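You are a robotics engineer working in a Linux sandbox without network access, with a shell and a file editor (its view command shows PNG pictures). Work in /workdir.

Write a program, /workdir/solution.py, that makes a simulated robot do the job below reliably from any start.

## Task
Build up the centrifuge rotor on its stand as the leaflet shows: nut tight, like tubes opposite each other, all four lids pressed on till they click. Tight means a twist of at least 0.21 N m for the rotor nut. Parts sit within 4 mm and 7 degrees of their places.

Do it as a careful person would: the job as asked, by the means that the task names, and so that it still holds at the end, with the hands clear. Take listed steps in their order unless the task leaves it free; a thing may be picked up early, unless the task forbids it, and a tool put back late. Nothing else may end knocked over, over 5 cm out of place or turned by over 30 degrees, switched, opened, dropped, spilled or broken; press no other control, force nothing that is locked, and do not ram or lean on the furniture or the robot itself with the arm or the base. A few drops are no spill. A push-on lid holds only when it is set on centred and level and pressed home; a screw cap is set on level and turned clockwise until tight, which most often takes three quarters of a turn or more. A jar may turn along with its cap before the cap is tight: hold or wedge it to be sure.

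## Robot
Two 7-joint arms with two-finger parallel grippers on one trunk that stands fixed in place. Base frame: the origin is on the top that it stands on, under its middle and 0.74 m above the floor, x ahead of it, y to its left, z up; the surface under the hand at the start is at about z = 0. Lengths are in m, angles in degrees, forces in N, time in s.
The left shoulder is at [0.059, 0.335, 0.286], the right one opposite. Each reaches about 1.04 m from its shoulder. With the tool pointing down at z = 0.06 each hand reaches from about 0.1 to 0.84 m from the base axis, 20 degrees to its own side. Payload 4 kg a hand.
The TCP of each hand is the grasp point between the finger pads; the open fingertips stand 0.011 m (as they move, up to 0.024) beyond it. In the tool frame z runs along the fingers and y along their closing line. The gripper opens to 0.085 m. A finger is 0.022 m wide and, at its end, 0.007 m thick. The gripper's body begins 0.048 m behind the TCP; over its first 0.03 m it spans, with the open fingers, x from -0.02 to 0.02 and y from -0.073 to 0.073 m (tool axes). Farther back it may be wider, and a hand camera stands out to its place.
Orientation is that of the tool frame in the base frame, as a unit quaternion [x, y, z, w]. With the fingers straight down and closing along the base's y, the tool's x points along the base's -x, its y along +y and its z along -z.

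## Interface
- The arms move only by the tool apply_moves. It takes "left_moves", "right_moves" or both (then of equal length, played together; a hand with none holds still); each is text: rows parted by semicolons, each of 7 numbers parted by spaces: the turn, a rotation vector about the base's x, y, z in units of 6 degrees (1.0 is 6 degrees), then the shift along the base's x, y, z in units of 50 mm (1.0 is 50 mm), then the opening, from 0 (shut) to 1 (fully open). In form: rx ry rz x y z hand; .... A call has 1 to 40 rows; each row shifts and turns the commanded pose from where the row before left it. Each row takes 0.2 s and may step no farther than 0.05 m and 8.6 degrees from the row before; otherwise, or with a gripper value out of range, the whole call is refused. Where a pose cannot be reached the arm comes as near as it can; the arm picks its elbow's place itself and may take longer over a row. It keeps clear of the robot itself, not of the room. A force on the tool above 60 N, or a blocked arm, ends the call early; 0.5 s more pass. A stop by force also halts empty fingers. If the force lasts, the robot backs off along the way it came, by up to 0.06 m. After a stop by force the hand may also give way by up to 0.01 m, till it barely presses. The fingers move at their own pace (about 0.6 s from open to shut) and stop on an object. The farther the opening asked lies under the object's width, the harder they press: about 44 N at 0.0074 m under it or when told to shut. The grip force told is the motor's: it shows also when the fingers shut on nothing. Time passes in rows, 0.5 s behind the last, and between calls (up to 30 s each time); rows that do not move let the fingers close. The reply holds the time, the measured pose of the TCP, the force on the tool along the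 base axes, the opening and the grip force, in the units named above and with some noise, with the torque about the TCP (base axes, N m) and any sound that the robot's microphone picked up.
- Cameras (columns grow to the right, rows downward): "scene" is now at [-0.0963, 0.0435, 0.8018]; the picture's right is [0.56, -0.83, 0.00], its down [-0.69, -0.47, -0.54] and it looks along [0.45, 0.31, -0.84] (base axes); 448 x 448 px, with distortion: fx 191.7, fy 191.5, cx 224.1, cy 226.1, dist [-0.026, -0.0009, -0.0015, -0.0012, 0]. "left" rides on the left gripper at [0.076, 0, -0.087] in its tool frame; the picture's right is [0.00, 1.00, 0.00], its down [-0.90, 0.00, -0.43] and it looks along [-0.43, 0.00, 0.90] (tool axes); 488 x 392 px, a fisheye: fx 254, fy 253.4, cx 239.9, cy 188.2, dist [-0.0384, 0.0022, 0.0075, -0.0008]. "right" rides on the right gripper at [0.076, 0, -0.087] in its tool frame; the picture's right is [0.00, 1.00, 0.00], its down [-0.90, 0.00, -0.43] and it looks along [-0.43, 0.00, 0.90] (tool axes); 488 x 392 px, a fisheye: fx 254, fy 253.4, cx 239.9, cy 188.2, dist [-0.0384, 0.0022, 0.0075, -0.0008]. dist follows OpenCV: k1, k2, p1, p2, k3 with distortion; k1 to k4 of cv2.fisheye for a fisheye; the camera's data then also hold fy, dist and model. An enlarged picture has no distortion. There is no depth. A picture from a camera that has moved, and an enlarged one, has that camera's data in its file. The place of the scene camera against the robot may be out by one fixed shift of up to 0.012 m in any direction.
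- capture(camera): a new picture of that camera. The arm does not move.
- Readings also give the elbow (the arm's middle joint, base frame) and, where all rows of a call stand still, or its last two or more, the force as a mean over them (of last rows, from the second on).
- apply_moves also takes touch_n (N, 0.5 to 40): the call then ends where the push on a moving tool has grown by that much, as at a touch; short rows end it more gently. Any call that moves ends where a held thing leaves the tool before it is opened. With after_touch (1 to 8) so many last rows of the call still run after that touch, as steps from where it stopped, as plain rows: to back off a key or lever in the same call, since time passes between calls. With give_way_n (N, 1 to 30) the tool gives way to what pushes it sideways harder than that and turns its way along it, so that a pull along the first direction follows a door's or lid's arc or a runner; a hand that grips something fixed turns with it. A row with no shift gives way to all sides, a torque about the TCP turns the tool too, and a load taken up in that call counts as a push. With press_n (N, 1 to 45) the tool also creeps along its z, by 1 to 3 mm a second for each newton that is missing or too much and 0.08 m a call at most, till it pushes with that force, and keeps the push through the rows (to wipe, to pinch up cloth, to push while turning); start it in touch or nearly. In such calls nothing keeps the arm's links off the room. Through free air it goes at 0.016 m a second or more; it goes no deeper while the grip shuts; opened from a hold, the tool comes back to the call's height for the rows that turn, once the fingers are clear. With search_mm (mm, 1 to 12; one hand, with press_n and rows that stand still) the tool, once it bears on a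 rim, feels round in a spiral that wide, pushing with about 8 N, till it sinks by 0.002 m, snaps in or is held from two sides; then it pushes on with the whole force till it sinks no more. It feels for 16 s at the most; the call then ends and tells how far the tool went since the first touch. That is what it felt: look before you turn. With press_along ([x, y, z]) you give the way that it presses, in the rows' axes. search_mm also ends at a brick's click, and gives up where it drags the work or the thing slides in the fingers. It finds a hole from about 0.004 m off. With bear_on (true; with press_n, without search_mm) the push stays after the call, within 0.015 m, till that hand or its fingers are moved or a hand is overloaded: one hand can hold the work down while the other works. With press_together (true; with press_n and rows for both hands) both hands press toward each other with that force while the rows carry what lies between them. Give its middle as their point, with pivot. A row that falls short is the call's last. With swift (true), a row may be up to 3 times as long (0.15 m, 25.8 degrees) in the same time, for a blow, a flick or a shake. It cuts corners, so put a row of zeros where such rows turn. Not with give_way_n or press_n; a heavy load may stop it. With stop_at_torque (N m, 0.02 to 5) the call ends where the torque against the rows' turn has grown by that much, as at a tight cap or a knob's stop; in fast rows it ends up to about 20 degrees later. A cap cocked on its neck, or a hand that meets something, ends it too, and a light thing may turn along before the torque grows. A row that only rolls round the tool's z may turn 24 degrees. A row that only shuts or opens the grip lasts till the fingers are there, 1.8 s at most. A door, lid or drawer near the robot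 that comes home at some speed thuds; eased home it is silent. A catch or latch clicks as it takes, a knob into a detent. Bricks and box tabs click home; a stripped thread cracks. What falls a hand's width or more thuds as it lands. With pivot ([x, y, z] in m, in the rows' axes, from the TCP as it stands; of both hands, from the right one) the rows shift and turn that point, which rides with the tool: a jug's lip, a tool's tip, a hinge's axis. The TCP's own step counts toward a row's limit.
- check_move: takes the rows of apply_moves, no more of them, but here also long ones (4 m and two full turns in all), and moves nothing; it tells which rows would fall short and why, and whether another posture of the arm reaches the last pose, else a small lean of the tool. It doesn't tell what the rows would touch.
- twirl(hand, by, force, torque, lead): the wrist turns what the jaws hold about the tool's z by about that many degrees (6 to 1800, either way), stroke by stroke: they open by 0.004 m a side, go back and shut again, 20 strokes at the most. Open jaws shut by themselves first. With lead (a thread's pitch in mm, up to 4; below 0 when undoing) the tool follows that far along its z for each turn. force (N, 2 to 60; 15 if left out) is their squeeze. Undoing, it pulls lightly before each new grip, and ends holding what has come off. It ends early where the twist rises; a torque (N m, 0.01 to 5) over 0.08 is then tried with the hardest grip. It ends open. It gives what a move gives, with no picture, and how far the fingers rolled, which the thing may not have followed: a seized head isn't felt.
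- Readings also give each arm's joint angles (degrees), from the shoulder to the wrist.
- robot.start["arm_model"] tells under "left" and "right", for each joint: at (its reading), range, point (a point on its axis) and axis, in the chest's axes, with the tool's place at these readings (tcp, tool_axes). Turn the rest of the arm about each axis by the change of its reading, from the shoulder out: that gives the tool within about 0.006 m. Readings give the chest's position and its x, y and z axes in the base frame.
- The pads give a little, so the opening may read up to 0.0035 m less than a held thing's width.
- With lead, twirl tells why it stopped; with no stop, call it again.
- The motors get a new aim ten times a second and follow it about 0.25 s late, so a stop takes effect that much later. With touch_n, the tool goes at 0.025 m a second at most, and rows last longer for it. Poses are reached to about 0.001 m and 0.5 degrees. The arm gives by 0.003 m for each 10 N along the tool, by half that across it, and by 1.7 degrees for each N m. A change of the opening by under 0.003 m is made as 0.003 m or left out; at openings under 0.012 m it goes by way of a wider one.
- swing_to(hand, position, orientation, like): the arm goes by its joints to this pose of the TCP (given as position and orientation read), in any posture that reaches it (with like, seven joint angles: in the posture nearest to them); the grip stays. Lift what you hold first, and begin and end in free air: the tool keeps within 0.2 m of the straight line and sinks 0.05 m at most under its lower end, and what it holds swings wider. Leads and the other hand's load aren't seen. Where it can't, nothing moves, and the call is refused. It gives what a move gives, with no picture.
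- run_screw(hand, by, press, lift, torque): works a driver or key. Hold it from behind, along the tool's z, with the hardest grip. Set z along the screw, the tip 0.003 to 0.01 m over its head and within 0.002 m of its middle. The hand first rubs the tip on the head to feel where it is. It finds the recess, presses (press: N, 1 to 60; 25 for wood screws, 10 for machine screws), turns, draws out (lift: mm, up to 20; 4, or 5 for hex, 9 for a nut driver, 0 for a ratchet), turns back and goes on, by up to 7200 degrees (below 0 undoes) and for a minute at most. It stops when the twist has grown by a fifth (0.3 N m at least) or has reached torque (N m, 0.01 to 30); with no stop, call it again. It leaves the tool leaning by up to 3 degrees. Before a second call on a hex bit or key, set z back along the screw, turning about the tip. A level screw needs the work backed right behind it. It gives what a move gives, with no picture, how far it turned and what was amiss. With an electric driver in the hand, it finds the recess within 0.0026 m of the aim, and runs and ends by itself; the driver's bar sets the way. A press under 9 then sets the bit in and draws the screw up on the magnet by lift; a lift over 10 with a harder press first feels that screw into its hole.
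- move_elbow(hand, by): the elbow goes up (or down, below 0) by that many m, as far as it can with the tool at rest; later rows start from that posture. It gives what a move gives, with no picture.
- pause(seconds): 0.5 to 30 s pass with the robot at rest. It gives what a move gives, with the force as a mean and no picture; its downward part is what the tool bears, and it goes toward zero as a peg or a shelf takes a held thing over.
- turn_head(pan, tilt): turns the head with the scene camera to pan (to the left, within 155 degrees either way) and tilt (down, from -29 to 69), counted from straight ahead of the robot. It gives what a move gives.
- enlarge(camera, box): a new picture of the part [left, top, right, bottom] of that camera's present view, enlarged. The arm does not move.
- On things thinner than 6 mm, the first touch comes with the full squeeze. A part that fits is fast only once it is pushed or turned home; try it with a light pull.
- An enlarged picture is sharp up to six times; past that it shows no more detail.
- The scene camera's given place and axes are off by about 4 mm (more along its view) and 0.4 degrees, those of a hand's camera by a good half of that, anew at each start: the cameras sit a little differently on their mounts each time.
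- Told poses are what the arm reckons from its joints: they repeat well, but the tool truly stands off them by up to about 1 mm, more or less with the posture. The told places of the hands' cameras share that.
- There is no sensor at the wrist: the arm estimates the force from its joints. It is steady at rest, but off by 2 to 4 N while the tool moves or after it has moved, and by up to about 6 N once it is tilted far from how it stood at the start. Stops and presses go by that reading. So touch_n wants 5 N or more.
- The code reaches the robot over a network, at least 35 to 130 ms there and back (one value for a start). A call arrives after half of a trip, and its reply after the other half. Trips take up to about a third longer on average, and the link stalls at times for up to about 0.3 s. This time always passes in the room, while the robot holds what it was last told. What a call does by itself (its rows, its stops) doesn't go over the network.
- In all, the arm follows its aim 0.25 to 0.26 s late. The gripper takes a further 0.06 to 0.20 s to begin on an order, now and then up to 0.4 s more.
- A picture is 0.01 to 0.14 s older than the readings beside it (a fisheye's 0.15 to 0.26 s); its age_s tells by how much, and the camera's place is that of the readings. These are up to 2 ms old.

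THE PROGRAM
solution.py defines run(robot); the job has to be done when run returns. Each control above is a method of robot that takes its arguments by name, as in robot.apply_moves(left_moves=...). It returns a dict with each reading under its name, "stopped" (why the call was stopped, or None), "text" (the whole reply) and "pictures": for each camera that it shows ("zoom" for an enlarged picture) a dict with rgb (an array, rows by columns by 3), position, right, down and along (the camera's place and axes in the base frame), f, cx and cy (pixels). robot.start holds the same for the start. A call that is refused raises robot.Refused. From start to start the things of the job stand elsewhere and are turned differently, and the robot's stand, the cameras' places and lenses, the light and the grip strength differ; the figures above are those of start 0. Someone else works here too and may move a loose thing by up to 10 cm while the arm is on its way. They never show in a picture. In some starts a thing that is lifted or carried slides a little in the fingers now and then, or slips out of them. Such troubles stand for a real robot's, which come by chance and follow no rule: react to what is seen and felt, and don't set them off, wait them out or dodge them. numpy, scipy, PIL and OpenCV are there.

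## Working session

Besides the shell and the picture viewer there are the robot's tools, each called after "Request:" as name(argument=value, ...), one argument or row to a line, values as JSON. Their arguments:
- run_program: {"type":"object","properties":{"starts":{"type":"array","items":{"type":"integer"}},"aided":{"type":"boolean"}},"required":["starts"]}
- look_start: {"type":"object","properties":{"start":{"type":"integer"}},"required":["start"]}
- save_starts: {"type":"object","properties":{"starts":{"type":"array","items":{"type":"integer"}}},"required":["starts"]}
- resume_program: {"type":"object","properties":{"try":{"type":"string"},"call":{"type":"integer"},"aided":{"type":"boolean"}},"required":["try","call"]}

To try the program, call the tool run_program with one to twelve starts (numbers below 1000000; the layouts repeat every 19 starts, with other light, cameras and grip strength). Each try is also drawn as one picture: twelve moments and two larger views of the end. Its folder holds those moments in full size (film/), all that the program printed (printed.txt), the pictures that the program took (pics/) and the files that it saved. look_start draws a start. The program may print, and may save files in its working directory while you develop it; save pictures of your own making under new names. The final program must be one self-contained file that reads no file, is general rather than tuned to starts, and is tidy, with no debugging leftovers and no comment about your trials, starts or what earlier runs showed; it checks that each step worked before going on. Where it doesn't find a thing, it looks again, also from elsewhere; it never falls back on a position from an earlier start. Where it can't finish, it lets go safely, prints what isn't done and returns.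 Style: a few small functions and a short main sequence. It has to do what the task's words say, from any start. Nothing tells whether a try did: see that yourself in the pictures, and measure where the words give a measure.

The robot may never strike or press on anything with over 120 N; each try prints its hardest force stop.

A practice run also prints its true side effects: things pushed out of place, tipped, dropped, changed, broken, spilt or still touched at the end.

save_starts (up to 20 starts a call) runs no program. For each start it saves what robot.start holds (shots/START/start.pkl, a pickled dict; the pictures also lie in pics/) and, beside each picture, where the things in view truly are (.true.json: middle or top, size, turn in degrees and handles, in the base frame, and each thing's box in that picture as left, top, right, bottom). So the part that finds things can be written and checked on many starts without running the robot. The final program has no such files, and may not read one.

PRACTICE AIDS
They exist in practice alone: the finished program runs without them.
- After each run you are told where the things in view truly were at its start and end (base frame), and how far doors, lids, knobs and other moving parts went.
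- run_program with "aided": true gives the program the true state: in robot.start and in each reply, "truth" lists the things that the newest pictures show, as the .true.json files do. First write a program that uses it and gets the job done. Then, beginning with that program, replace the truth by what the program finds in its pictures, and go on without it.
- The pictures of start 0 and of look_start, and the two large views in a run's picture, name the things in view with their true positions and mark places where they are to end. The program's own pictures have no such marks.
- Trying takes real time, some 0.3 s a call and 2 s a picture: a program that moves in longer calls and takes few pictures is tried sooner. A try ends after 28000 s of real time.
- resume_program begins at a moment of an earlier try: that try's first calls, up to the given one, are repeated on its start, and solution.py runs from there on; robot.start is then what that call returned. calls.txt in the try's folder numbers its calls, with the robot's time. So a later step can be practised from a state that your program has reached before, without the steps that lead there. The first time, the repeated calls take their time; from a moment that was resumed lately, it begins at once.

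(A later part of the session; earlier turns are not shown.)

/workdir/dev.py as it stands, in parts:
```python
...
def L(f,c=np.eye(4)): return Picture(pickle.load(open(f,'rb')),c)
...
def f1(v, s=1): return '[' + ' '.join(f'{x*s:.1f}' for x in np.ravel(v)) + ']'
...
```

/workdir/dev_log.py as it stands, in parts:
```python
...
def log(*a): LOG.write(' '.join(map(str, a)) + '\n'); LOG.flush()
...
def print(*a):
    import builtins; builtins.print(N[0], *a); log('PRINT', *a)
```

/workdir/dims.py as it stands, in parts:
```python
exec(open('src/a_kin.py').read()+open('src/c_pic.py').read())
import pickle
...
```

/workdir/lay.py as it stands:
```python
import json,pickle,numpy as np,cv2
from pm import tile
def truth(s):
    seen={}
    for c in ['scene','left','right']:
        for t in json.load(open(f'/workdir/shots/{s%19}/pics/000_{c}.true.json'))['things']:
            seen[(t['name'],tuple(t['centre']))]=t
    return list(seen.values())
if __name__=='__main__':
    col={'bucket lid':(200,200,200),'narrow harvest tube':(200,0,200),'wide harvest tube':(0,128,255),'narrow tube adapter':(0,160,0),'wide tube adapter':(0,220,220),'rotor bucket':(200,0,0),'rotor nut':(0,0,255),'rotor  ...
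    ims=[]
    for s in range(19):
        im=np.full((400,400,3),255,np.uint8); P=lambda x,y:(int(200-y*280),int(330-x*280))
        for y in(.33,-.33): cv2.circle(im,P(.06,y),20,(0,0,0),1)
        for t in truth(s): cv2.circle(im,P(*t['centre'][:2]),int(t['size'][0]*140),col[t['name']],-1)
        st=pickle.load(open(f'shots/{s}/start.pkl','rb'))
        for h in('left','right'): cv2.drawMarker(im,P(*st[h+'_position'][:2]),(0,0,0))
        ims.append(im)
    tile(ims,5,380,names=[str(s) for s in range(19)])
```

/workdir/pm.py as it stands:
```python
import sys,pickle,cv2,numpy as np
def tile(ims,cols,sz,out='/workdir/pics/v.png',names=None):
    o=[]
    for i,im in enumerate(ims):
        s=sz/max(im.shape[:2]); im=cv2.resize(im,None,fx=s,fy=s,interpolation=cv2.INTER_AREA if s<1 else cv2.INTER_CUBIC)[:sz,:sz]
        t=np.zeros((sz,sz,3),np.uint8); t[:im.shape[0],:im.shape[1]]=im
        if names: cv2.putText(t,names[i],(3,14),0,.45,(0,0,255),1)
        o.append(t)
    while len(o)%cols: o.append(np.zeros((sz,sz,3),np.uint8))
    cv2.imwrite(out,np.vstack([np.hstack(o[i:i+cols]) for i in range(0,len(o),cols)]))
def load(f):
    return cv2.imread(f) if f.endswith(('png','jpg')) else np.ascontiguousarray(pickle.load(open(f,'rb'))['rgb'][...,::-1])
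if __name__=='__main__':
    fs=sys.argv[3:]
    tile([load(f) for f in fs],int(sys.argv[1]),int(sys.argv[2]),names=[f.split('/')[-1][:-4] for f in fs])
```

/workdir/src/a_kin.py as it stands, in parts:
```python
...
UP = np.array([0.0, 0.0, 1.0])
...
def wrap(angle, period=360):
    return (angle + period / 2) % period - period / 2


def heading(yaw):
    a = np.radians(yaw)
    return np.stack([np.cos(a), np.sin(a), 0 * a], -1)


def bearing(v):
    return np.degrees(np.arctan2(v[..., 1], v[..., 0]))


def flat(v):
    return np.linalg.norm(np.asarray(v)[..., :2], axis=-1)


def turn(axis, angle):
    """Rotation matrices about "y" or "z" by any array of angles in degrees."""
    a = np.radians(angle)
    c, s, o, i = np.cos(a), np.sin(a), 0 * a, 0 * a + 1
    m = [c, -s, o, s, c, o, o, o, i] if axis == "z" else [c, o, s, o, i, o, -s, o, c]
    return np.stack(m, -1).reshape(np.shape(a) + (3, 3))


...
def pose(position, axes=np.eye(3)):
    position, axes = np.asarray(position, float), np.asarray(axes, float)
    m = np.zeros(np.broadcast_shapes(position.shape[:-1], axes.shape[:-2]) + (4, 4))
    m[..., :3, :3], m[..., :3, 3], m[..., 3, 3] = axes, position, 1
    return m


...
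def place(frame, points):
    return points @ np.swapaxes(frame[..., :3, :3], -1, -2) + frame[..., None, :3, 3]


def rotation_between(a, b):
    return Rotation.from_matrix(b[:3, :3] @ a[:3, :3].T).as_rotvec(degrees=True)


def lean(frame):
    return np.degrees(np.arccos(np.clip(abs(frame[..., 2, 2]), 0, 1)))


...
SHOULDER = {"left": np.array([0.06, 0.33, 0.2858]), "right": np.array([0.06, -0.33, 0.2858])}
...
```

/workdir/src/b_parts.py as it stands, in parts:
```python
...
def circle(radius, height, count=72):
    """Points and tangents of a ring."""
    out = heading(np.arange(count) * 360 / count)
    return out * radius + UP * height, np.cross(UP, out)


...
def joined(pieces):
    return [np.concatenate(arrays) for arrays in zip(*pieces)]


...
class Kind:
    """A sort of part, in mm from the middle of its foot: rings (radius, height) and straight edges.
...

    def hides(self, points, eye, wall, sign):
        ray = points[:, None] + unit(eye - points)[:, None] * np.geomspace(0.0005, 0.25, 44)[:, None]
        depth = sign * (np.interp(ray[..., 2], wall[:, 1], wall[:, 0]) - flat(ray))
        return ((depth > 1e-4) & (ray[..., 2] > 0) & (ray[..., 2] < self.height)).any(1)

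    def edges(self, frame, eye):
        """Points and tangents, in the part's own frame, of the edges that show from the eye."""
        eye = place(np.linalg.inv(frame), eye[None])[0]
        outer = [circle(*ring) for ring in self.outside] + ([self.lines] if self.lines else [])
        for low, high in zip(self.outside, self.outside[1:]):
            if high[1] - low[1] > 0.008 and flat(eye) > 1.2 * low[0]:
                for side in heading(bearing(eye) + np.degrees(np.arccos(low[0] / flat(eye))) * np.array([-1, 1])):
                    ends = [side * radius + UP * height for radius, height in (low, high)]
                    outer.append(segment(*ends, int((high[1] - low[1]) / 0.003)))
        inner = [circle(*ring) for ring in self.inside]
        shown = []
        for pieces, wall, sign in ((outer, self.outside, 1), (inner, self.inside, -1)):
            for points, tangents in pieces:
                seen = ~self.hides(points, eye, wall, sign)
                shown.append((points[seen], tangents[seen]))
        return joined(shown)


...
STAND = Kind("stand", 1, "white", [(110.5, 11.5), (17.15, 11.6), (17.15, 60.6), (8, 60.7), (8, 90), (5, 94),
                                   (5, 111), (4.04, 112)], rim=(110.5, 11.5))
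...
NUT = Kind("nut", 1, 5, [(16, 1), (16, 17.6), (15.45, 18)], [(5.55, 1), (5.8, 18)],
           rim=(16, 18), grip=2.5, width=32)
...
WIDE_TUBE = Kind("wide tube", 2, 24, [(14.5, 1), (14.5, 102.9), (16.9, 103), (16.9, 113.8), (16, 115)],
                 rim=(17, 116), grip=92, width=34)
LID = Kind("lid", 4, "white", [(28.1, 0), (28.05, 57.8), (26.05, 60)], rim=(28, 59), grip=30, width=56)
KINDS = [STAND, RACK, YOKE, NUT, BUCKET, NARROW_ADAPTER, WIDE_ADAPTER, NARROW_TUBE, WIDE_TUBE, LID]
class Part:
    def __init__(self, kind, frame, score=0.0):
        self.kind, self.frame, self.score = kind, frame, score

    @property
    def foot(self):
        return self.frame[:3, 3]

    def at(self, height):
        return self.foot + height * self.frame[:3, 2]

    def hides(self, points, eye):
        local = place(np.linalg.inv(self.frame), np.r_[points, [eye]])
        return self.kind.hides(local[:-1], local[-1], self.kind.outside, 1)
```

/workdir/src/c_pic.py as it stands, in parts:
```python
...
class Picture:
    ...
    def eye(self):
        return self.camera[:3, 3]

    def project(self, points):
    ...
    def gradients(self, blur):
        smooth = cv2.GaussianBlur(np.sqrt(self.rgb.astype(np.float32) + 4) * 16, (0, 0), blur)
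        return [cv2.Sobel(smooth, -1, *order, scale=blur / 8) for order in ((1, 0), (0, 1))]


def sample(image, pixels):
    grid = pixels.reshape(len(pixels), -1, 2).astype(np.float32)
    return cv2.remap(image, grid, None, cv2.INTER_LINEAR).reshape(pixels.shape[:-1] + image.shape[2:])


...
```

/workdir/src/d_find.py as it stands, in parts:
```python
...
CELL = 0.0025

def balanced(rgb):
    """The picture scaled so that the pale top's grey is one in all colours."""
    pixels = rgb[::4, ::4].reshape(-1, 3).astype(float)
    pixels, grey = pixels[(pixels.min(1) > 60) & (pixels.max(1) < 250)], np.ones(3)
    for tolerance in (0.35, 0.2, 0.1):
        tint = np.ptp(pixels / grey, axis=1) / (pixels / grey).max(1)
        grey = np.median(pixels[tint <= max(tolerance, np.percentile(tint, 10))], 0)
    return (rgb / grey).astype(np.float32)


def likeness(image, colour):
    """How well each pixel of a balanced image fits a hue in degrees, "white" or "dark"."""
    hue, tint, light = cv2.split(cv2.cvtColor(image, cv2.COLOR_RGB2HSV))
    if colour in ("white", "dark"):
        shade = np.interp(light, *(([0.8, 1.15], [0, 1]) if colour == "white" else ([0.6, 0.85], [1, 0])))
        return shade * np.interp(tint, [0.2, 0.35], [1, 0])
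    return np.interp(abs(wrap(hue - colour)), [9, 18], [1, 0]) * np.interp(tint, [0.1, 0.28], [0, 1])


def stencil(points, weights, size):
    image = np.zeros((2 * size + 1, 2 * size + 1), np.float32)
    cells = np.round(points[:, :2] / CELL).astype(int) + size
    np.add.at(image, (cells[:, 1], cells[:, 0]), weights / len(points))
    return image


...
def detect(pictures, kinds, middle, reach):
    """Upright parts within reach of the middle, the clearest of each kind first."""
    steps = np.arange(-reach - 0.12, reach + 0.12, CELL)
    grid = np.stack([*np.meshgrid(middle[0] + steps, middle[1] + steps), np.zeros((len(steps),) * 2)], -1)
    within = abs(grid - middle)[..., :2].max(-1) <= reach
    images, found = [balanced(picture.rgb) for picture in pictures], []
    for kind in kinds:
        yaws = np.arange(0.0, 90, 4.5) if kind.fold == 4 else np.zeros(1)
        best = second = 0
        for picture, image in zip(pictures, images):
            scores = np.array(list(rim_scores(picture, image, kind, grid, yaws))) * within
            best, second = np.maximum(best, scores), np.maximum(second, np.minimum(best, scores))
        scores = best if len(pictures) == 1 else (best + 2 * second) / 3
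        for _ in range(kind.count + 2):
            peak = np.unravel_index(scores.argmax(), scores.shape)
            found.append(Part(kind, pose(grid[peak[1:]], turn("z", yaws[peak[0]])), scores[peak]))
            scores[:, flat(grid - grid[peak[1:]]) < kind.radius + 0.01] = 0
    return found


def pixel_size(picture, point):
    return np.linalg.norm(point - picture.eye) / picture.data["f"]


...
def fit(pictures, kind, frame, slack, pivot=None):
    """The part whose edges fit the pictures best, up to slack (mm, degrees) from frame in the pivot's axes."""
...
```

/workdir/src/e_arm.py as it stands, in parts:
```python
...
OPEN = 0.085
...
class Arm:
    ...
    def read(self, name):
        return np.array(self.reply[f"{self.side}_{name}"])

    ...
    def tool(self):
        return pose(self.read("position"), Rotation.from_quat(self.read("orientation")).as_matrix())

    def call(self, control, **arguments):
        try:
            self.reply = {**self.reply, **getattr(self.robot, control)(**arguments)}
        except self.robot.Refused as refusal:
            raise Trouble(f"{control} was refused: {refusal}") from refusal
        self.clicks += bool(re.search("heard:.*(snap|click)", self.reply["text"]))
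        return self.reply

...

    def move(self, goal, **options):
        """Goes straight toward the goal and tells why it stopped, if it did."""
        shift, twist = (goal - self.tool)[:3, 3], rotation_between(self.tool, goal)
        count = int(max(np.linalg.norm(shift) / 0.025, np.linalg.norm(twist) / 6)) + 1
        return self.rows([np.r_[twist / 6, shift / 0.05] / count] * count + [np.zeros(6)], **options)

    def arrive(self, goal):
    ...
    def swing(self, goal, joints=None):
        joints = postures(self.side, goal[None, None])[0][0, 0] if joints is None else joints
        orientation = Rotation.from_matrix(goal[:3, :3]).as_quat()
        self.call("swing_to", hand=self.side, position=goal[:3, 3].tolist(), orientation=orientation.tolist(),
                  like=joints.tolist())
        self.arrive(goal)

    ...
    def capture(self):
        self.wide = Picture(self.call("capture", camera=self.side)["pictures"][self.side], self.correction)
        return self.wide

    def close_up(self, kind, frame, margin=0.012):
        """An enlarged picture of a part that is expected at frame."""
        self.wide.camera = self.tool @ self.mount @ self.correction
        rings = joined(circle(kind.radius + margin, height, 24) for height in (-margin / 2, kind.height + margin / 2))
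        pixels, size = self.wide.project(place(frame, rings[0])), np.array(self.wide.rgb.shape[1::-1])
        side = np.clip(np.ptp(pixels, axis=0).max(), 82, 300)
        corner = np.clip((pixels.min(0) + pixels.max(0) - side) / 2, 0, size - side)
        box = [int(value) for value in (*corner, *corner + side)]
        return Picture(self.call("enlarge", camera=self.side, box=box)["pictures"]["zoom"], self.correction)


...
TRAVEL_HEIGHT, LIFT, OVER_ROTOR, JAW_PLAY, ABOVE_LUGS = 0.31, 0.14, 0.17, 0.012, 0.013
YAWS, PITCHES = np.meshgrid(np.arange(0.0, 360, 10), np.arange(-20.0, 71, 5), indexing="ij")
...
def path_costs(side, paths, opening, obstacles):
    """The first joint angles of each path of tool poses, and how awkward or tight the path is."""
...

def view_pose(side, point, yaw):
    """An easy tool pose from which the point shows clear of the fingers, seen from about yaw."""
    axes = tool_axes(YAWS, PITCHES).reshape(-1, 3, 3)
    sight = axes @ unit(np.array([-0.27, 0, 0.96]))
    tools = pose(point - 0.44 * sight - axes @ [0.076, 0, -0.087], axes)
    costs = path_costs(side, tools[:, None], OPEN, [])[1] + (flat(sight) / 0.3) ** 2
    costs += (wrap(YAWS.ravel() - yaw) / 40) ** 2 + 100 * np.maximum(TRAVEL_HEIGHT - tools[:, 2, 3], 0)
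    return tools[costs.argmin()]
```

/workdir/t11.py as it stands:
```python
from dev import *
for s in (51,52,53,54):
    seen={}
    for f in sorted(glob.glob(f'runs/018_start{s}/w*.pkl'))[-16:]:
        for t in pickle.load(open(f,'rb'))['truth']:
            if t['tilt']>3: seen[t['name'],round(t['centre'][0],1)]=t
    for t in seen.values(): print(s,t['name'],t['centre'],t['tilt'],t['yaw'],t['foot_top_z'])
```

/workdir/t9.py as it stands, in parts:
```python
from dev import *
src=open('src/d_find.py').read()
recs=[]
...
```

```bash
cd /workdir && timeout 200 python t11.py; cat > t12.py <<'E'
from dev import *
ims=[];names=[]
for s in (51,52,53,54):
    best={}
    for f in sorted(glob.glob(f'runs/018_start{s}/w*.pkl'))[-16:]:
        p=L(f); p=Picture(p.data,p.data['corr'])
        for t in p.data['truth']:
            if t['tilt']>3 and t['centre'][2]>0:
                d=flat(p.eye-t['centre']); k=t['name'],round(t['centre'][0],1)
                if k not in best or d<best[k][0]: best[k]=d,p,t
    for k,(d,p,t) in best.items():
        u=p.project(np.array(t['centre'])).astype(int)
        im=cv2.copyMakeBorder(p.rgb[...,::-1],60,60,60,60,0)[u[1]:u[1]+120,u[0]:u[0]+120]
        ims.append(im); names.append(f"{s} {t['name'][:12]} {t['tilt']:.0f} d{d:.2f}")
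tile(ims,5,300,names=names)
E
timeout 300 python t12.py
```

```text
51 narrow tube adapter [0.597, 0.485, 0.022] 90 23.0 [-0.007, 0.051]
51 wide harvest tube [0.236, 0.321, 0.016] 89 40.0 [-0.008, 0.04]
51 rotor nut [0.292, 0.544, 0.016] 90 -101.0 [-0.006, 0.038]
52 wide tube adapter [0.594, 0.41, 0.033] 90 -3.0 [0.003, 0.063]
52 wide harvest tube [0.351, 0.451, 0.016] 89 -103.0 [-0.008, 0.04]
52 narrow harvest tube [0.419, 0.307, 0.063] 5 -158.0 [0.004, 0.121]
52 narrow tube adapter [0.714, 0.402, 0.022] 90 28.0 [-0.007, 0.051]
53 wide harvest tube [0.457, 0.382, 0.016] 89 146.0 [-0.008, 0.04]
53 narrow tube adapter [0.622, 0.48, 0.047] 37 110.0 [-0.006, 0.1]
53 bucket lid [0.064, 1.307, -0.712] 90 -150.0 [-0.745, -0.679]
54 wide harvest tube [0.591, -0.043, 0.022] 82 -6.0 [-0.006, 0.05]
54 narrow tube adapter [0.629, -0.147, -0.718] 90 172.0 [-0.743, -0.694]
54 rotor nut [0.442, -0.395, 0.016] 90 113.0 [-0.006, 0.038]
54 bucket lid [0.098, 0.322, -0.712] 90 90.0 [-0.744, -0.68]
```

View /workdir/pics/v.png

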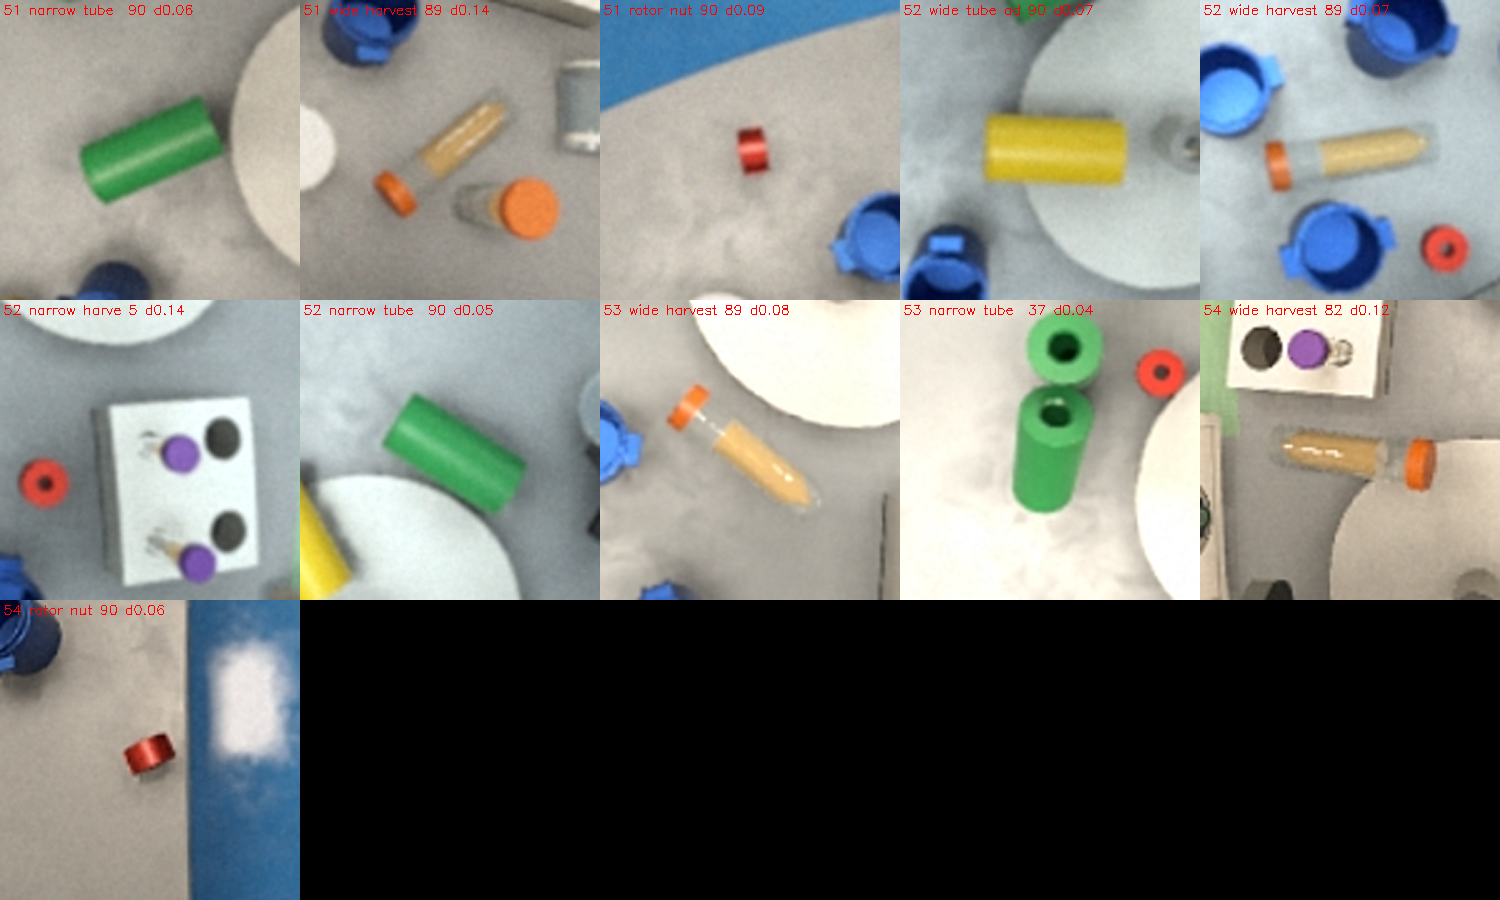

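View /workdir/start0/pics/000_scene.png

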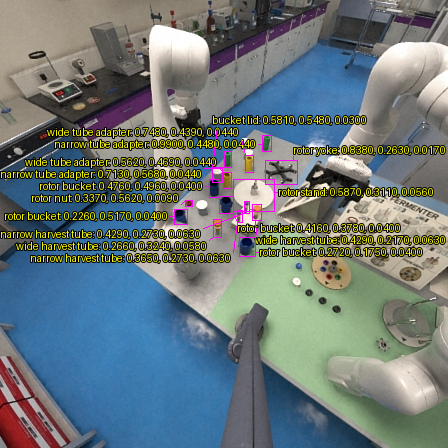

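```bash
cd /workdir && cat > t13.py <<'E'
from dev import *
ims=[];names=[]
def best(files,pt,n):
    ps=[L(f) for f in files]; ps=[Picture(p.data,p.data['corr']) for p in ps]
    ps.sort(key=lambda p: flat(p.eye-pt)); return ps[:n]
for run,pt in (('014_start39',[.78,.15,.028]),('014_start50',[.27,.44,.028])):
    fs=sorted(glob.glob(f'runs/{run}/w*.pkl'))[-24:]
    for p in best(fs,np.array(pt),3):
        ims.append(p.rgb[...,::-1].copy()); names.append(f"{run} {p.data['n']}")
tile(ims,3,520,names=names)
E
timeout 300 python t13.py; grep -n "DROP lid" runs/018*/log.txt; tail -5 runs/014_start39/log.txt | cut -c1-300
```

```text
runs/018_start51/log.txt:82:DROP lid 0.112 [265.2 205.7 0.0]
runs/018_start51/log.txt:94:DROP lid 0.137 [849.2 511.4 0.0]
runs/018_start52/log.txt:80:DROP lid 0.122 [799.8 468.9 0.0]
runs/018_start52/log.txt:93:DROP lid 0.145 [221.0 167.1 0.0]
runs/018_start53/log.txt:81:DROP lid 0.178 [478.2 591.4 0.0]
runs/018_start53/log.txt:93:DROP lid 0.157 [839.3 512.2 0.0]
runs/018_start54/log.txt:84:DROP lid 0.152 [773.1 -347.5 0.0]
runs/018_start54/log.txt:96:DROP lid 0.069 [337.8 -397.1 0.0]
1068 swing  t=2341.2/3072 p=[323.9 493.0 335.8] F=[1.9 0.6 1.1] w=85.0 q=[-44, 4, 2, 99, -13, 84, 118] 
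1071 swing  t=2344.9/3076 p=[103.9 492.9 336.5] F=[1.1 -1.9 2.5] w=85.0 q=[-33, -15, 41, 112, 0, 91, 142] 
STOCK [('stand', '[539.8 267.6]', 0.84), ('rack', '[350.0 199.0]', 0.42), ('yoke', '[539.7 267.7]', 0.0), ('nut', '[539.4 267.6]', 0.0), ('bucket', '[600.5 316.6]', 0.0), ('bucket', '[479.2 218.0]', 0.0), ('bucket', '[489.6 326.7]', 0.0), ('bucket', '[589.9 207.9]', 0.0), ('narrow adapter', '[601.1 
PRINT Looking again: no lid can be taken
PRINT not done
```

View /workdir/pics/v.png

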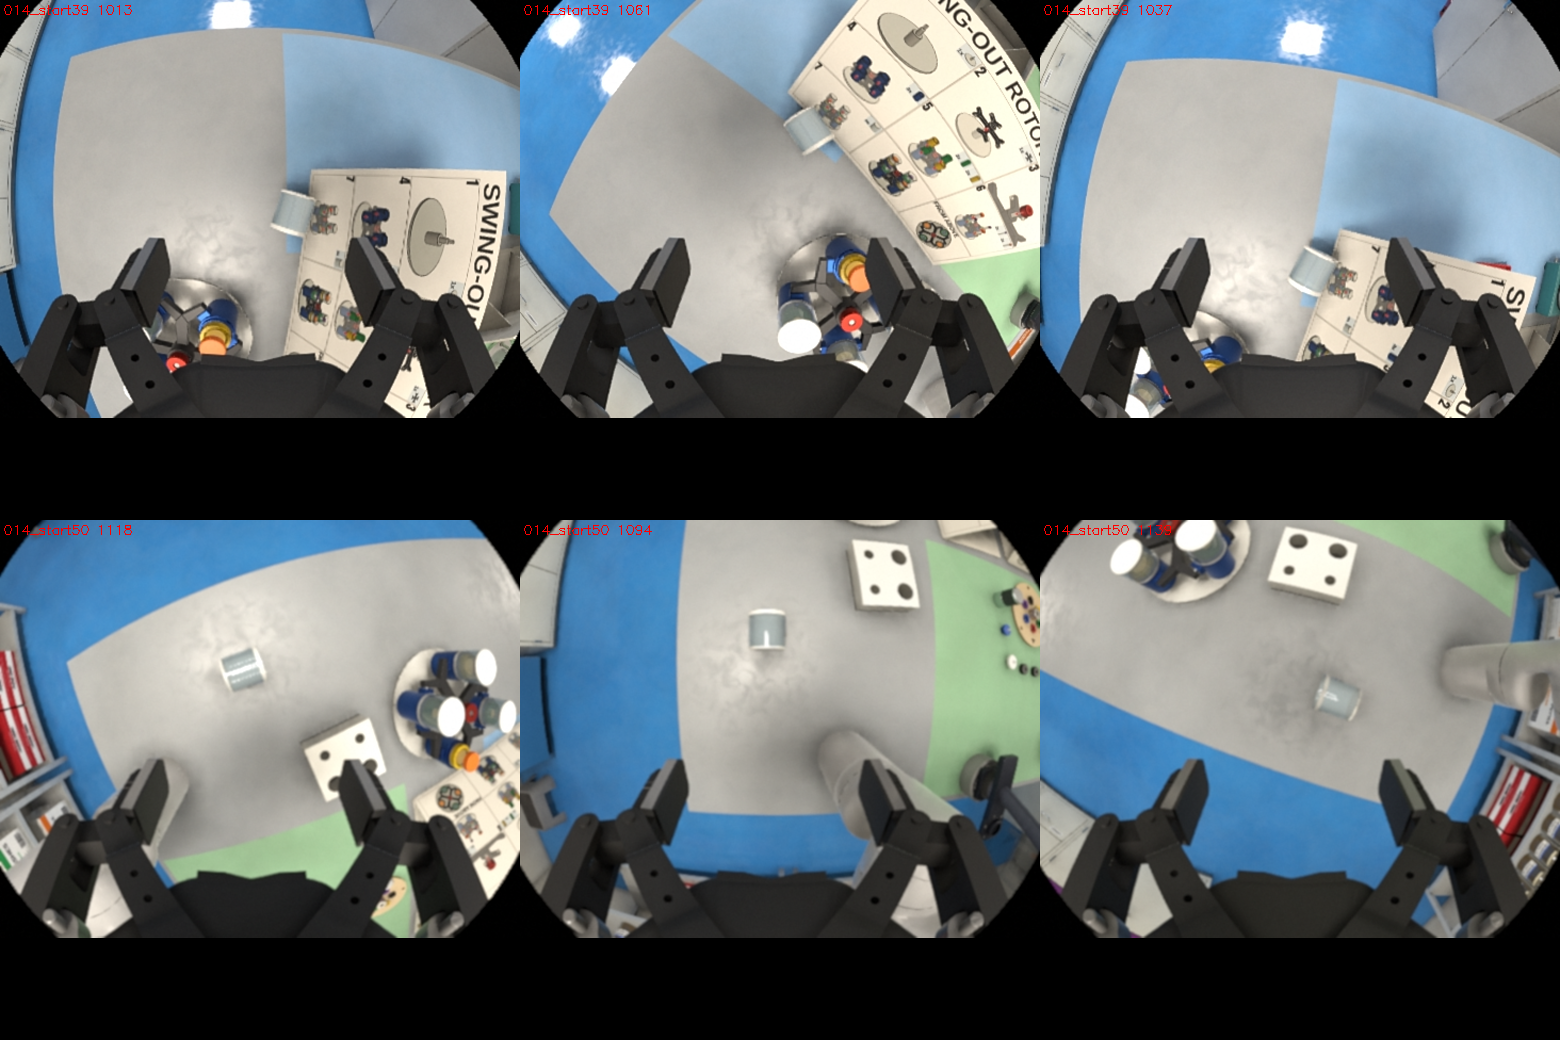

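```bash
cd /workdir && cat > t14.py <<'E'
from dev import *
def plan_grid(middle, reach):
    steps = np.arange(-reach, reach, CELL)
    return np.stack([*np.meshgrid(middle[0] + steps, middle[1] + steps), np.zeros((len(steps),) * 2)], -1)
def cover(part, margin):
    kind=part.kind
    return place(part.frame, joined(circle(kind.radius + margin, height, 24) for height in (-margin / 2, kind.height + margin / 2))[0])
def novelty(pictures, firsts, known, grid):
    maps=[]
    for now, first in zip(pictures, firsts):
        new, old = (np.concatenate(p.gradients(1.0), -1) for p in (now, first))
        size=lambda v: np.linalg.norm(v,axis=-1)
        fresh = np.clip(np.minimum(size(new), size(new - old) - 0.4*size(old)) / 3 - 0.7, 0, 1)
        for part in known:
            cv2.fillConvexPoly(fresh, cv2.convexHull(now.project(cover(part,0.006)).astype(np.int32)), 0)
        maps.append(cv2.GaussianBlur(sample(fresh, now.project(grid + 0.02*UP)), (0,0), 7))
    return np.sort(maps,0)[-3:].mean(0) if 0 else np.sqrt(np.prod(np.sort(maps,0)[-3:-1],0))
ims=[]
for s in (51,52,53,54):
    fs=sorted(glob.glob(f'runs/018_start{s}/w*.pkl'))
    P=[L(f) for f in fs[-16:-8]]; corr=P[0].data['corr']; P=[Picture(p.data,corr) for p in P]; F=[L(f,corr) for f in fs[:8]]
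    print(s,[f1(p.eye-q.eye,1e3) for p,q in zip(P,F)][:3])
    side='left' if P[0].eye[1]>0 else 'right'
    mid=SHOULDER[side]*[1,.8,0]+[.47,0,0]
    found=[p for p in detect(P,KINDS,mid,.56) if p.score>.2]
    known=[p for k in KINDS[1:] for p in [q for q in found if q.kind is k][:k.count]]
    print([(p.kind.name,f1(p.foot[:2],1e3),round(float(p.score),2)) for p in known if p.kind in (LID,NUT)])
    grid=plan_grid(mid,.56); m=novelty(P,F,known,grid)
    ims.append(cv2.applyColorMap(np.clip(m*600,0,255).astype(np.uint8),cv2.COLORMAP_INFERNO))
    for i in range(7):
        k=np.unravel_index(m.argmax(),m.shape); print('  ',f1(grid[k][:2],1e3),round(float(m[k]),3)); m[flat(grid-grid[k])<.06]=0
tile(ims,4,400)
E
timeout 500 python -u t14.py
```

```text
51 ['[0.1 1.0 -0.3]', '[0.2 0.4 -0.1]', '[0.1 0.5 -0.2]']
[('nut', '[292.5 544.0]', 0.52), ('lid', '[1025.0 454.0]', 0.9), ('lid', '[232.5 436.5]', 0.89)]
   [610.0 464.0] 0.861
   [580.0 516.5] 0.679
   [262.5 296.5] 0.573
   [292.5 224.0] 0.521
   [222.5 349.0] 0.513
   [370.0 -201.0] 0.361
   [235.0 206.5] 0.346
52 ['[0.3 0.5 -0.3]', '[0.2 0.7 -0.5]', '[0.3 0.7 -0.7]']
[('nut', '[392.5 369.0]', 0.78), ('lid', '[1045.0 494.0]', 0.91), ('lid', '[222.5 169.0]', 0.91), ('lid', '[195.0 426.5]', 0.87)]
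   [597.5 396.5] 0.875
   [715.0 411.5] 0.82
   [592.5 456.5] 0.639
   [740.0 356.5] 0.635
   [380.0 444.0] 0.616
   [317.5 459.0] 0.493
   [655.0 416.5] 0.355
53 ['[0.8 -0.3 -0.0]', '[-0.4 1.1 -0.1]', '[-0.0 0.3 0.2]']
[('nut', '[675.0 409.0]', 0.77), ('lid', '[975.0 451.5]', 0.9), ('lid', '[207.5 481.5]', 0.7)]
   [482.5 411.5] 0.737
   [442.5 366.5] 0.689
   [527.5 89.0] 0.498
   [405.0 -178.5] 0.466
   [672.5 109.0] 0.435
   [687.5 601.5] 0.403
   [587.5 486.5] 0.389
54 ['[0.5 0.4 0.6]', '[0.3 -0.4 0.4]', '[-0.1 0.5 0.1]']
[('nut', '[440.0 -391.5]', 0.53), ('lid', '[942.5 -16.5]', 0.87), ('lid', '[227.5 -219.0]', 0.87), ('lid', '[657.5 -6.5]', 0.23)]
   [585.0 -76.5] 0.707
   [552.5 56.0] 0.663
   [587.5 -16.5] 0.627
   [527.5 111.0] 0.592
   [510.0 168.5] 0.363
   [405.0 88.5] 0.338
   [335.0 -409.0] 0.279
```

View /workdir/pics/v.png

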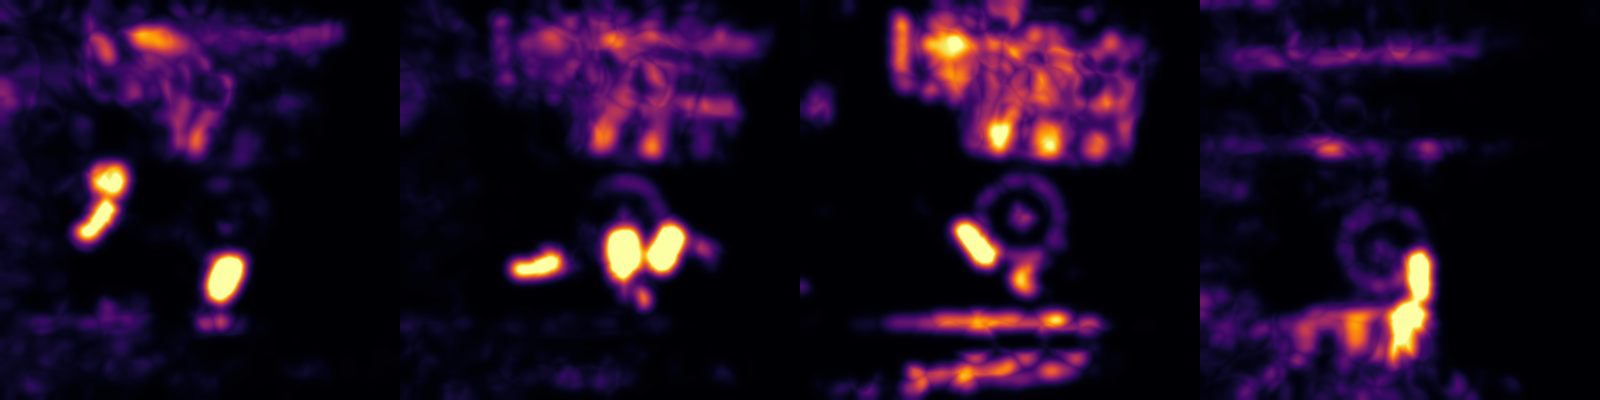

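```bash
cd /workdir && python - <<'E'
s=open('t14.py').read()
a=s.index("        new, old = "); b=s.index("        for part in known")
s=s[:a]+'''        new, old = (cv2.GaussianBlur(np.log(p.rgb.astype(np.float32) + 20), (0, 0), 0.8) for p in (now, first))
        new -= np.median(new - old)
        beyond = np.maximum(new - cv2.dilate(old, None, iterations=3), cv2.erode(old, None, iterations=3) - new)
        contrast = cv2.morphologyEx(new, cv2.MORPH_GRADIENT, None, iterations=2)
        fresh = np.clip(np.minimum(beyond.max(-1), 0.6*contrast.max(-1)) / 0.06 - 0.8, 0, 1)
'''+s[b:]
s=s.replace("for s in (51,52,53,54):\n    fs=sorted(glob.glob(f'runs/018_start{s}/w*.pkl'))\n    P=[L(f) for f in fs[-16:-8]]","for s,r in ((51,18),(52,18),(53,18),(54,18),(39,14),(50,14)):\n    fs=sorted(glob.glob(f'runs/0{r}_start{s}/w*.pkl'))\n    P=[L(f) for f in (fs[-16:-8] if r==18 else fs[-24:-16])]")
s=s.replace("tile(ims,4,400)","tile(ims,3,400)")
open('t14.py','w').write(s)
E
timeout 500 python -u t14.py
```

```text
51 ['[0.1 1.0 -0.3]', '[0.2 0.4 -0.1]', '[0.1 0.5 -0.2]']
[('nut', '[292.5 544.0]', 0.52), ('lid', '[1025.0 454.0]', 0.9), ('lid', '[232.5 436.5]', 0.89)]
   [602.5 471.5] 0.902
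   [577.5 526.5] 0.573
   [250.0 311.5] 0.542
   [297.5 209.0] 0.356
   [645.0 429.0] 0.236
   [205.0 351.5] 0.215
   [240.0 191.5] 0.142
52 ['[0.3 0.5 -0.3]', '[0.2 0.7 -0.5]', '[0.3 0.7 -0.7]']
[('nut', '[392.5 369.0]', 0.78), ('lid', '[1045.0 494.0]', 0.91), ('lid', '[222.5 169.0]', 0.91), ('lid', '[195.0 426.5]', 0.87)]
   [720.0 396.5] 0.908
   [597.5 399.0] 0.9
   [600.0 459.0] 0.684
   [367.5 449.0] 0.558
   [695.0 451.5] 0.439
   [307.5 459.0] 0.425
   [737.5 339.0] 0.36
53 ['[0.8 -0.3 -0.0]', '[-0.4 1.1 -0.1]', '[-0.0 0.3 0.2]']
[('nut', '[675.0 409.0]', 0.77), ('lid', '[975.0 451.5]', 0.9), ('lid', '[207.5 481.5]', 0.7)]
   [455.0 389.0] 0.656
   [497.5 431.5] 0.437
   [417.5 341.5] 0.313
   [692.5 599.0] 0.303
   [595.0 496.5] 0.271
   [487.5 609.0] 0.259
   [747.5 624.0] 0.086
54 ['[0.5 0.4 0.6]', '[0.3 -0.4 0.4]', '[-0.1 0.5 0.1]']
[('nut', '[440.0 -391.5]', 0.53), ('lid', '[942.5 -16.5]', 0.87), ('lid', '[227.5 -219.0]', 0.87), ('lid', '[657.5 -6.5]', 0.23)]
   [582.5 -76.5] 0.636
   [590.0 -16.5] 0.591
   [552.5 71.0] 0.352
   [347.5 -414.0] 0.119
   [515.0 118.5] 0.117
   [605.0 -409.0] 0.089
   [535.0 13.5] 0.085
39 ['[0.7 -0.6 -0.4]', '[0.7 0.8 -0.5]', '[-0.0 0.2 -0.2]']
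[('nut', '[310.0 -228.5]', 0.38)]
   [592.5 314.0] 0.883
   [480.0 219.0] 0.88
   [512.5 329.0] 0.837
   [532.5 189.0] 0.739
   [542.5 276.5] 0.723
   [617.5 259.0] 0.684
   [465.0 291.5] 0.653
50 ['[-0.3 -0.5 -0.9]', '[0.7 -0.4 0.4]', '[0.5 0.2 -0.4]']
[('nut', '[357.5 -178.5]', 0.44)]
   [627.5 341.5] 0.874
   [535.0 304.0] 0.868
   [655.0 241.5] 0.853
   [610.0 284.0] 0.765
   [672.5 299.0] 0.691
   [570.0 359.0] 0.603
   [615.0 196.5] 0.568
```

View /workdir/pics/v.png

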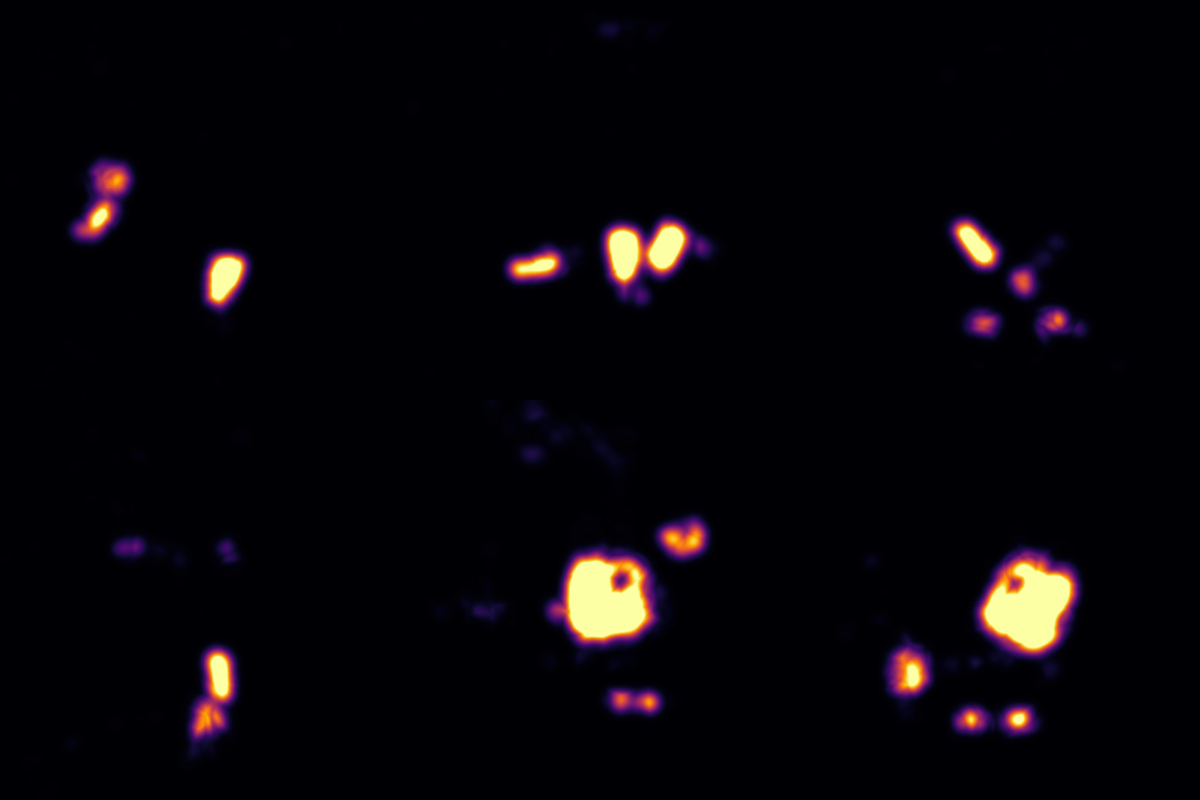

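```bash
cd /workdir && cp -r src src_v1 && python - <<'E'
import re
def sub(path, old, new, count=1):
    s=open(path).read()
    assert s.count(old)>=1, (path, old)
    open(path,'w').write(s.replace(old,new,count))

# ---- geometry
sub('src/a_kin.py','''def lean(frame):
    return np.degrees(np.arccos(np.clip(abs(frame[..., 2, 2]), 0, 1)))
''','''def between(start, end, count):
    """Poses along the straight way from start to end."""
    share = np.linspace(0, 1, count)[:, None]
    turned = Rotation.from_rotvec(share * rotation_between(start, end), degrees=True).as_matrix()
    return pose(start[:3, 3] + share * (end - start)[:3, 3], turned @ start[:3, :3])


def lean(frame):
    return np.degrees(np.arccos(np.clip(frame[..., 2, 2], -1, 1)))
''')

# ---- parts
sub('src/b_parts.py','''    def hides(self, points, eye, wall, sign):''','''    def hull(self, margin=0.0):
        heights = np.linspace(-margin / 2, self.height + margin / 2, 3)
        return joined(circle(self.radius + margin, height, 24) for height in heights)[0]

    def resting(self, spot, tilt, yaw):
        """The frame of such a part on the top, with its middle over spot and its axis tilted toward yaw."""
        axes = turn("z", yaw) @ turn("y", tilt)
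        middle = (self.width * flat(axes[:, 2]) + self.height * abs(axes[2, 2])) / 2
        return pose(spot * [1, 1, 0] + middle * UP - self.height / 2 * axes[:, 2], axes)

    def hides(self, points, eye, wall, sign):''')
sub('src/b_parts.py','''        inner = [circle(*ring) for ring in self.inside]
''','''        mouth = abs(self.inside[:, 1] - self.height * (eye[2] > 0)) < 0.0015
        inner = [circle(*ring) for ring in self.inside if mouth.any()]
''')
sub('src/b_parts.py','''LID = Kind("lid", 4, "white", [(28.1, 0), (28.05, 57.8), (26.05, 60)], rim=(28, 59), grip=30, width=56)''',
'''LID = Kind("lid", 4, "white", [(28.1, 0), (28.05, 57.8), (26.05, 60)], [(25.2, 0), (25.2, 57)],
           rim=(28, 59), grip=30, width=56)''')
sub('src/b_parts.py','''    def at(self, height):''','''    @property
    def middle(self):
        return self.at(self.kind.height / 2)

    @property
    def upright(self):
        return lean(self.frame) < 12

    def at(self, height):''')

# ---- finding
sub('src/d_find.py','''def stencil(points''','''def plan_grid(middle, reach):
    steps = np.arange(-reach, reach, CELL)
    return np.stack([*np.meshgrid(middle[0] + steps, middle[1] + steps), np.zeros((len(steps),) * 2)], -1)


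def stencil(points''')
sub('src/d_find.py','''    steps = np.arange(-reach - 0.12, reach + 0.12, CELL)
    grid = np.stack([*np.meshgrid(middle[0] + steps, middle[1] + steps), np.zeros((len(steps),) * 2)], -1)
''','''    grid = plan_grid(middle, reach + 0.12)
''')
sub('src/d_find.py','''def pixel_size(''','''def changes(pictures, earlier, known, grid):
    """Places where something shows that is no known part and was not in the earlier pictures, the clearest first."""
    plans, spots = [], []
    for now, then in zip(pictures, earlier):
        new, old = (cv2.GaussianBlur(np.log(p.rgb.astype(np.float32) + 20), (0, 0), 0.8) for p in (now, then))
        new -= np.median(new - old)
        beyond = np.maximum(new - cv2.dilate(old, None, iterations=3), cv2.erode(old, None, iterations=3) - new)
        contrast = cv2.morphologyEx(new, cv2.MORPH_GRADIENT, None, iterations=2)
        fresh = np.clip(np.minimum(beyond.max(-1) / 0.06, contrast.max(-1) / 0.1) - 0.8, 0, 1)
        for part in known:
            pixels = now.project(place(part.frame, part.kind.hull(0.006)))
            cv2.fillConvexPoly(fresh, cv2.convexHull(pixels.astype(np.int32)), 0)
        plans.append(cv2.GaussianBlur(sample(fresh, now.project(grid + 0.02 * UP)), (0, 0), 7))
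    scores = np.sort(plans, 0)[-3:-1].mean(0)
    while scores.max() > 0.06 and len(spots) < 12:
        spots.append(grid[np.unravel_index(scores.argmax(), scores.shape)])
        scores[flat(grid - spots[-1]) < 0.06] = 0
    return spots


def pixel_size(''')
E
cat >> src/d_find.py <<'E'


def fit_fallen(pictures, kind, frame, slack):
    """Like fit, with the slack along the top, upward, and for rolling, tilting and turning about the part's middle."""
    return fit(pictures, kind, frame, slack, pose(Part(kind, frame).middle, turn("z", bearing(frame[:3, 1]) - 90)))


def has_colour(picture, grey, part):
    rim = place(part.frame, circle(0.4 * part.kind.width, part.kind.height - 0.005)[0])
    colours = sample(picture.rgb / grey, picture.project(rim)[None])
    return part.kind is LID or likeness(colours, part.kind.colour).mean() > 0.4
E
python - <<'E'
def sub(path, old, new, count=1):
    s=open(path).read()
    assert s.count(old)>=1, (path, old)
    open(path,'w').write(s.replace(old,new,count))
import os; os.chdir('/workdir')
sub('src/d_find.py','''def balanced(rgb):
    """The picture scaled so that the pale top's grey is one in all colours."""''','''def top_grey(rgb):
    """The colour that the pale top has in a picture."""''')
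sub('src/d_find.py','''    return (rgb / grey).astype(np.float32)''','''    return grey.astype(np.float32)''')
sub('src/d_find.py','''"""How well each pixel of a balanced image fits a hue in degrees, "white" or "dark"."""''','''"""How well each pixel of an image, scaled by the top's grey, fits a hue in degrees, "white" or "dark"."""''')
sub('src/d_find.py','''[balanced(picture.rgb) for picture in pictures]''','''[picture.rgb / top_grey(picture.rgb) for picture in pictures]''')

sub('src/e_arm.py','''    def move(self, goal, **options):
        """Goes straight toward the goal and tells why it stopped, if it did."""
        shift, twist = (goal - self.tool)[:3, 3], rotation_between(self.tool, goal)
        count = int(max(np.linalg.norm(shift) / 0.025, np.linalg.norm(twist) / 6)) + 1
        return self.rows([np.r_[twist / 6, shift / 0.05] / count] * count + [np.zeros(6)], **options)
''','''    def move(self, *goals, **options):
        """Goes straight from goal to goal and tells why it stopped, if it did."""
        rows = []
        for start, goal in zip([self.tool, *goals], goals):
            shift, twist = (goal - start)[:3, 3], rotation_between(start, goal)
            count = int(max(np.linalg.norm(shift) / 0.025, np.linalg.norm(twist) / 6)) + 1
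            rows += [np.r_[twist / 6, shift / 0.05] / count] * count
        return self.rows(rows + [np.zeros(6)], **options)
''')
sub('src/e_arm.py','''        rings = joined(circle(kind.radius + margin, height, 24) for height in (-margin / 2, kind.height + margin / 2))
        pixels, size = self.wide.project(place(frame, rings[0])), np.array(self.wide.rgb.shape[1::-1])
''','''        pixels, size = self.wide.project(place(frame, kind.hull(margin))), np.array(self.wide.rgb.shape[1::-1])
''')
sub('src/e_arm.py','''def view_pose(side, point, yaw):
    """An easy tool pose from which the point shows clear of the fingers, seen from about yaw."""''','''def view_pose(side, point, yaw, slant=0.0):
    """An easy tool pose from which the point shows clear of the fingers, looking down and by slant toward yaw."""''')
sub('src/e_arm.py','''    costs = path_costs(side, tools[:, None], OPEN, [])[1] + (flat(sight) / 0.3) ** 2
    costs += (wrap(YAWS.ravel() - yaw) / 40) ** 2 + 100 * np.maximum(TRAVEL_HEIGHT - tools[:, 2, 3], 0)
''','''    costs = path_costs(side, tools[:, None], OPEN, [])[1] + 100 * np.maximum(TRAVEL_HEIGHT - tools[:, 2, 3], 0)
    if slant:
        costs += (flat(sight - slant * heading(yaw)) / 0.12) ** 2
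    else:
        costs += (flat(sight) / 0.3) ** 2 + (wrap(YAWS.ravel() - yaw) / 40) ** 2
''')
E
cat > x_exam.py <<'E'

def run(robot):
    import glob
    cam = 'left' if robot.start['head pan, tilt'][0] > 0 else 'right'
    robot.start = {**robot.pause(seconds=0.5), **robot.capture(camera=cam)}
    arm = Arm(robot, cam)
    y = arm.tool[1, 3]
    spots = SPOTS[int(os.environ.get('S', 0)) or KEY]
    arm.correction = np.array(CORR)
    for i, (x, y, yaw) in enumerate(spots):
        spot = np.array([x, y, 0.02]); out = []
        for a, slant in ((0., 0), (yaw, .45), (yaw + 180, .45)):
            arm.swing(view_pose(arm.side, spot, float(a), slant)); arm.call('pause', seconds=.5)
            p = arm.close_up(STAND, pose(spot * [1, 1, 0]), 0.0) if not slant else arm.close_up(WIDE_TUBE, pose(spot - .05 * UP), .055)
            out.append(dict(p.data))
        w = arm.capture()
        pickle.dump((spot, out, w.data), open(f'e{i}.pkl', 'wb'))
E
grep -h CAL runs/018*/log.txt; python - <<'E'
import pickle,glob
for s in (51,52,53,54):
    d=pickle.load(open(sorted(glob.glob(f'/workdir/runs/018_start{s}/w*.pkl'))[-1],'rb')); print(s,d['corr'].round(6).tolist())
E
```

```text
CAL None [-2.0 2.3 0.2] [0.07 0.09 0.08]
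CAL None [-1.4 -1.8 1.8] [-0.24 -0.03  0.24]
CAL None [-1.2 0.3 -4.0] [-0.17 -0.27  0.09]
CAL None [0.7 -1.0 0.4] [-0.01 -0.04  0.35]
51 [[0.999998, -0.001361, 0.001634, -0.002009], [0.001362, 0.999998, -0.001185, 0.002258], [-0.001632, 0.001187, 0.999998, 0.000173], [0.0, 0.0, 0.0, 1.0]]
52 [[0.999991, -0.004237, -0.000447, -0.001415], [0.004239, 0.999982, 0.00417, -0.001818], [0.000429, -0.004172, 0.999991, 0.001751], [0.0, 0.0, 0.0, 1.0]]
53 [[0.999988, -0.001578, -0.004632, -0.00119], [0.001592, 0.999994, 0.00304, 0.000288], [0.004627, -0.003048, 0.999985, -0.003971], [0.0, 0.0, 0.0, 1.0]]
54 [[0.999981, -0.006127, -0.000631, 0.000665], [0.006127, 0.999981, 0.000111, -0.000973], [0.00063, -0.000114, 1.0, 0.000439], [0.0, 0.0, 0.0, 1.0]]
```

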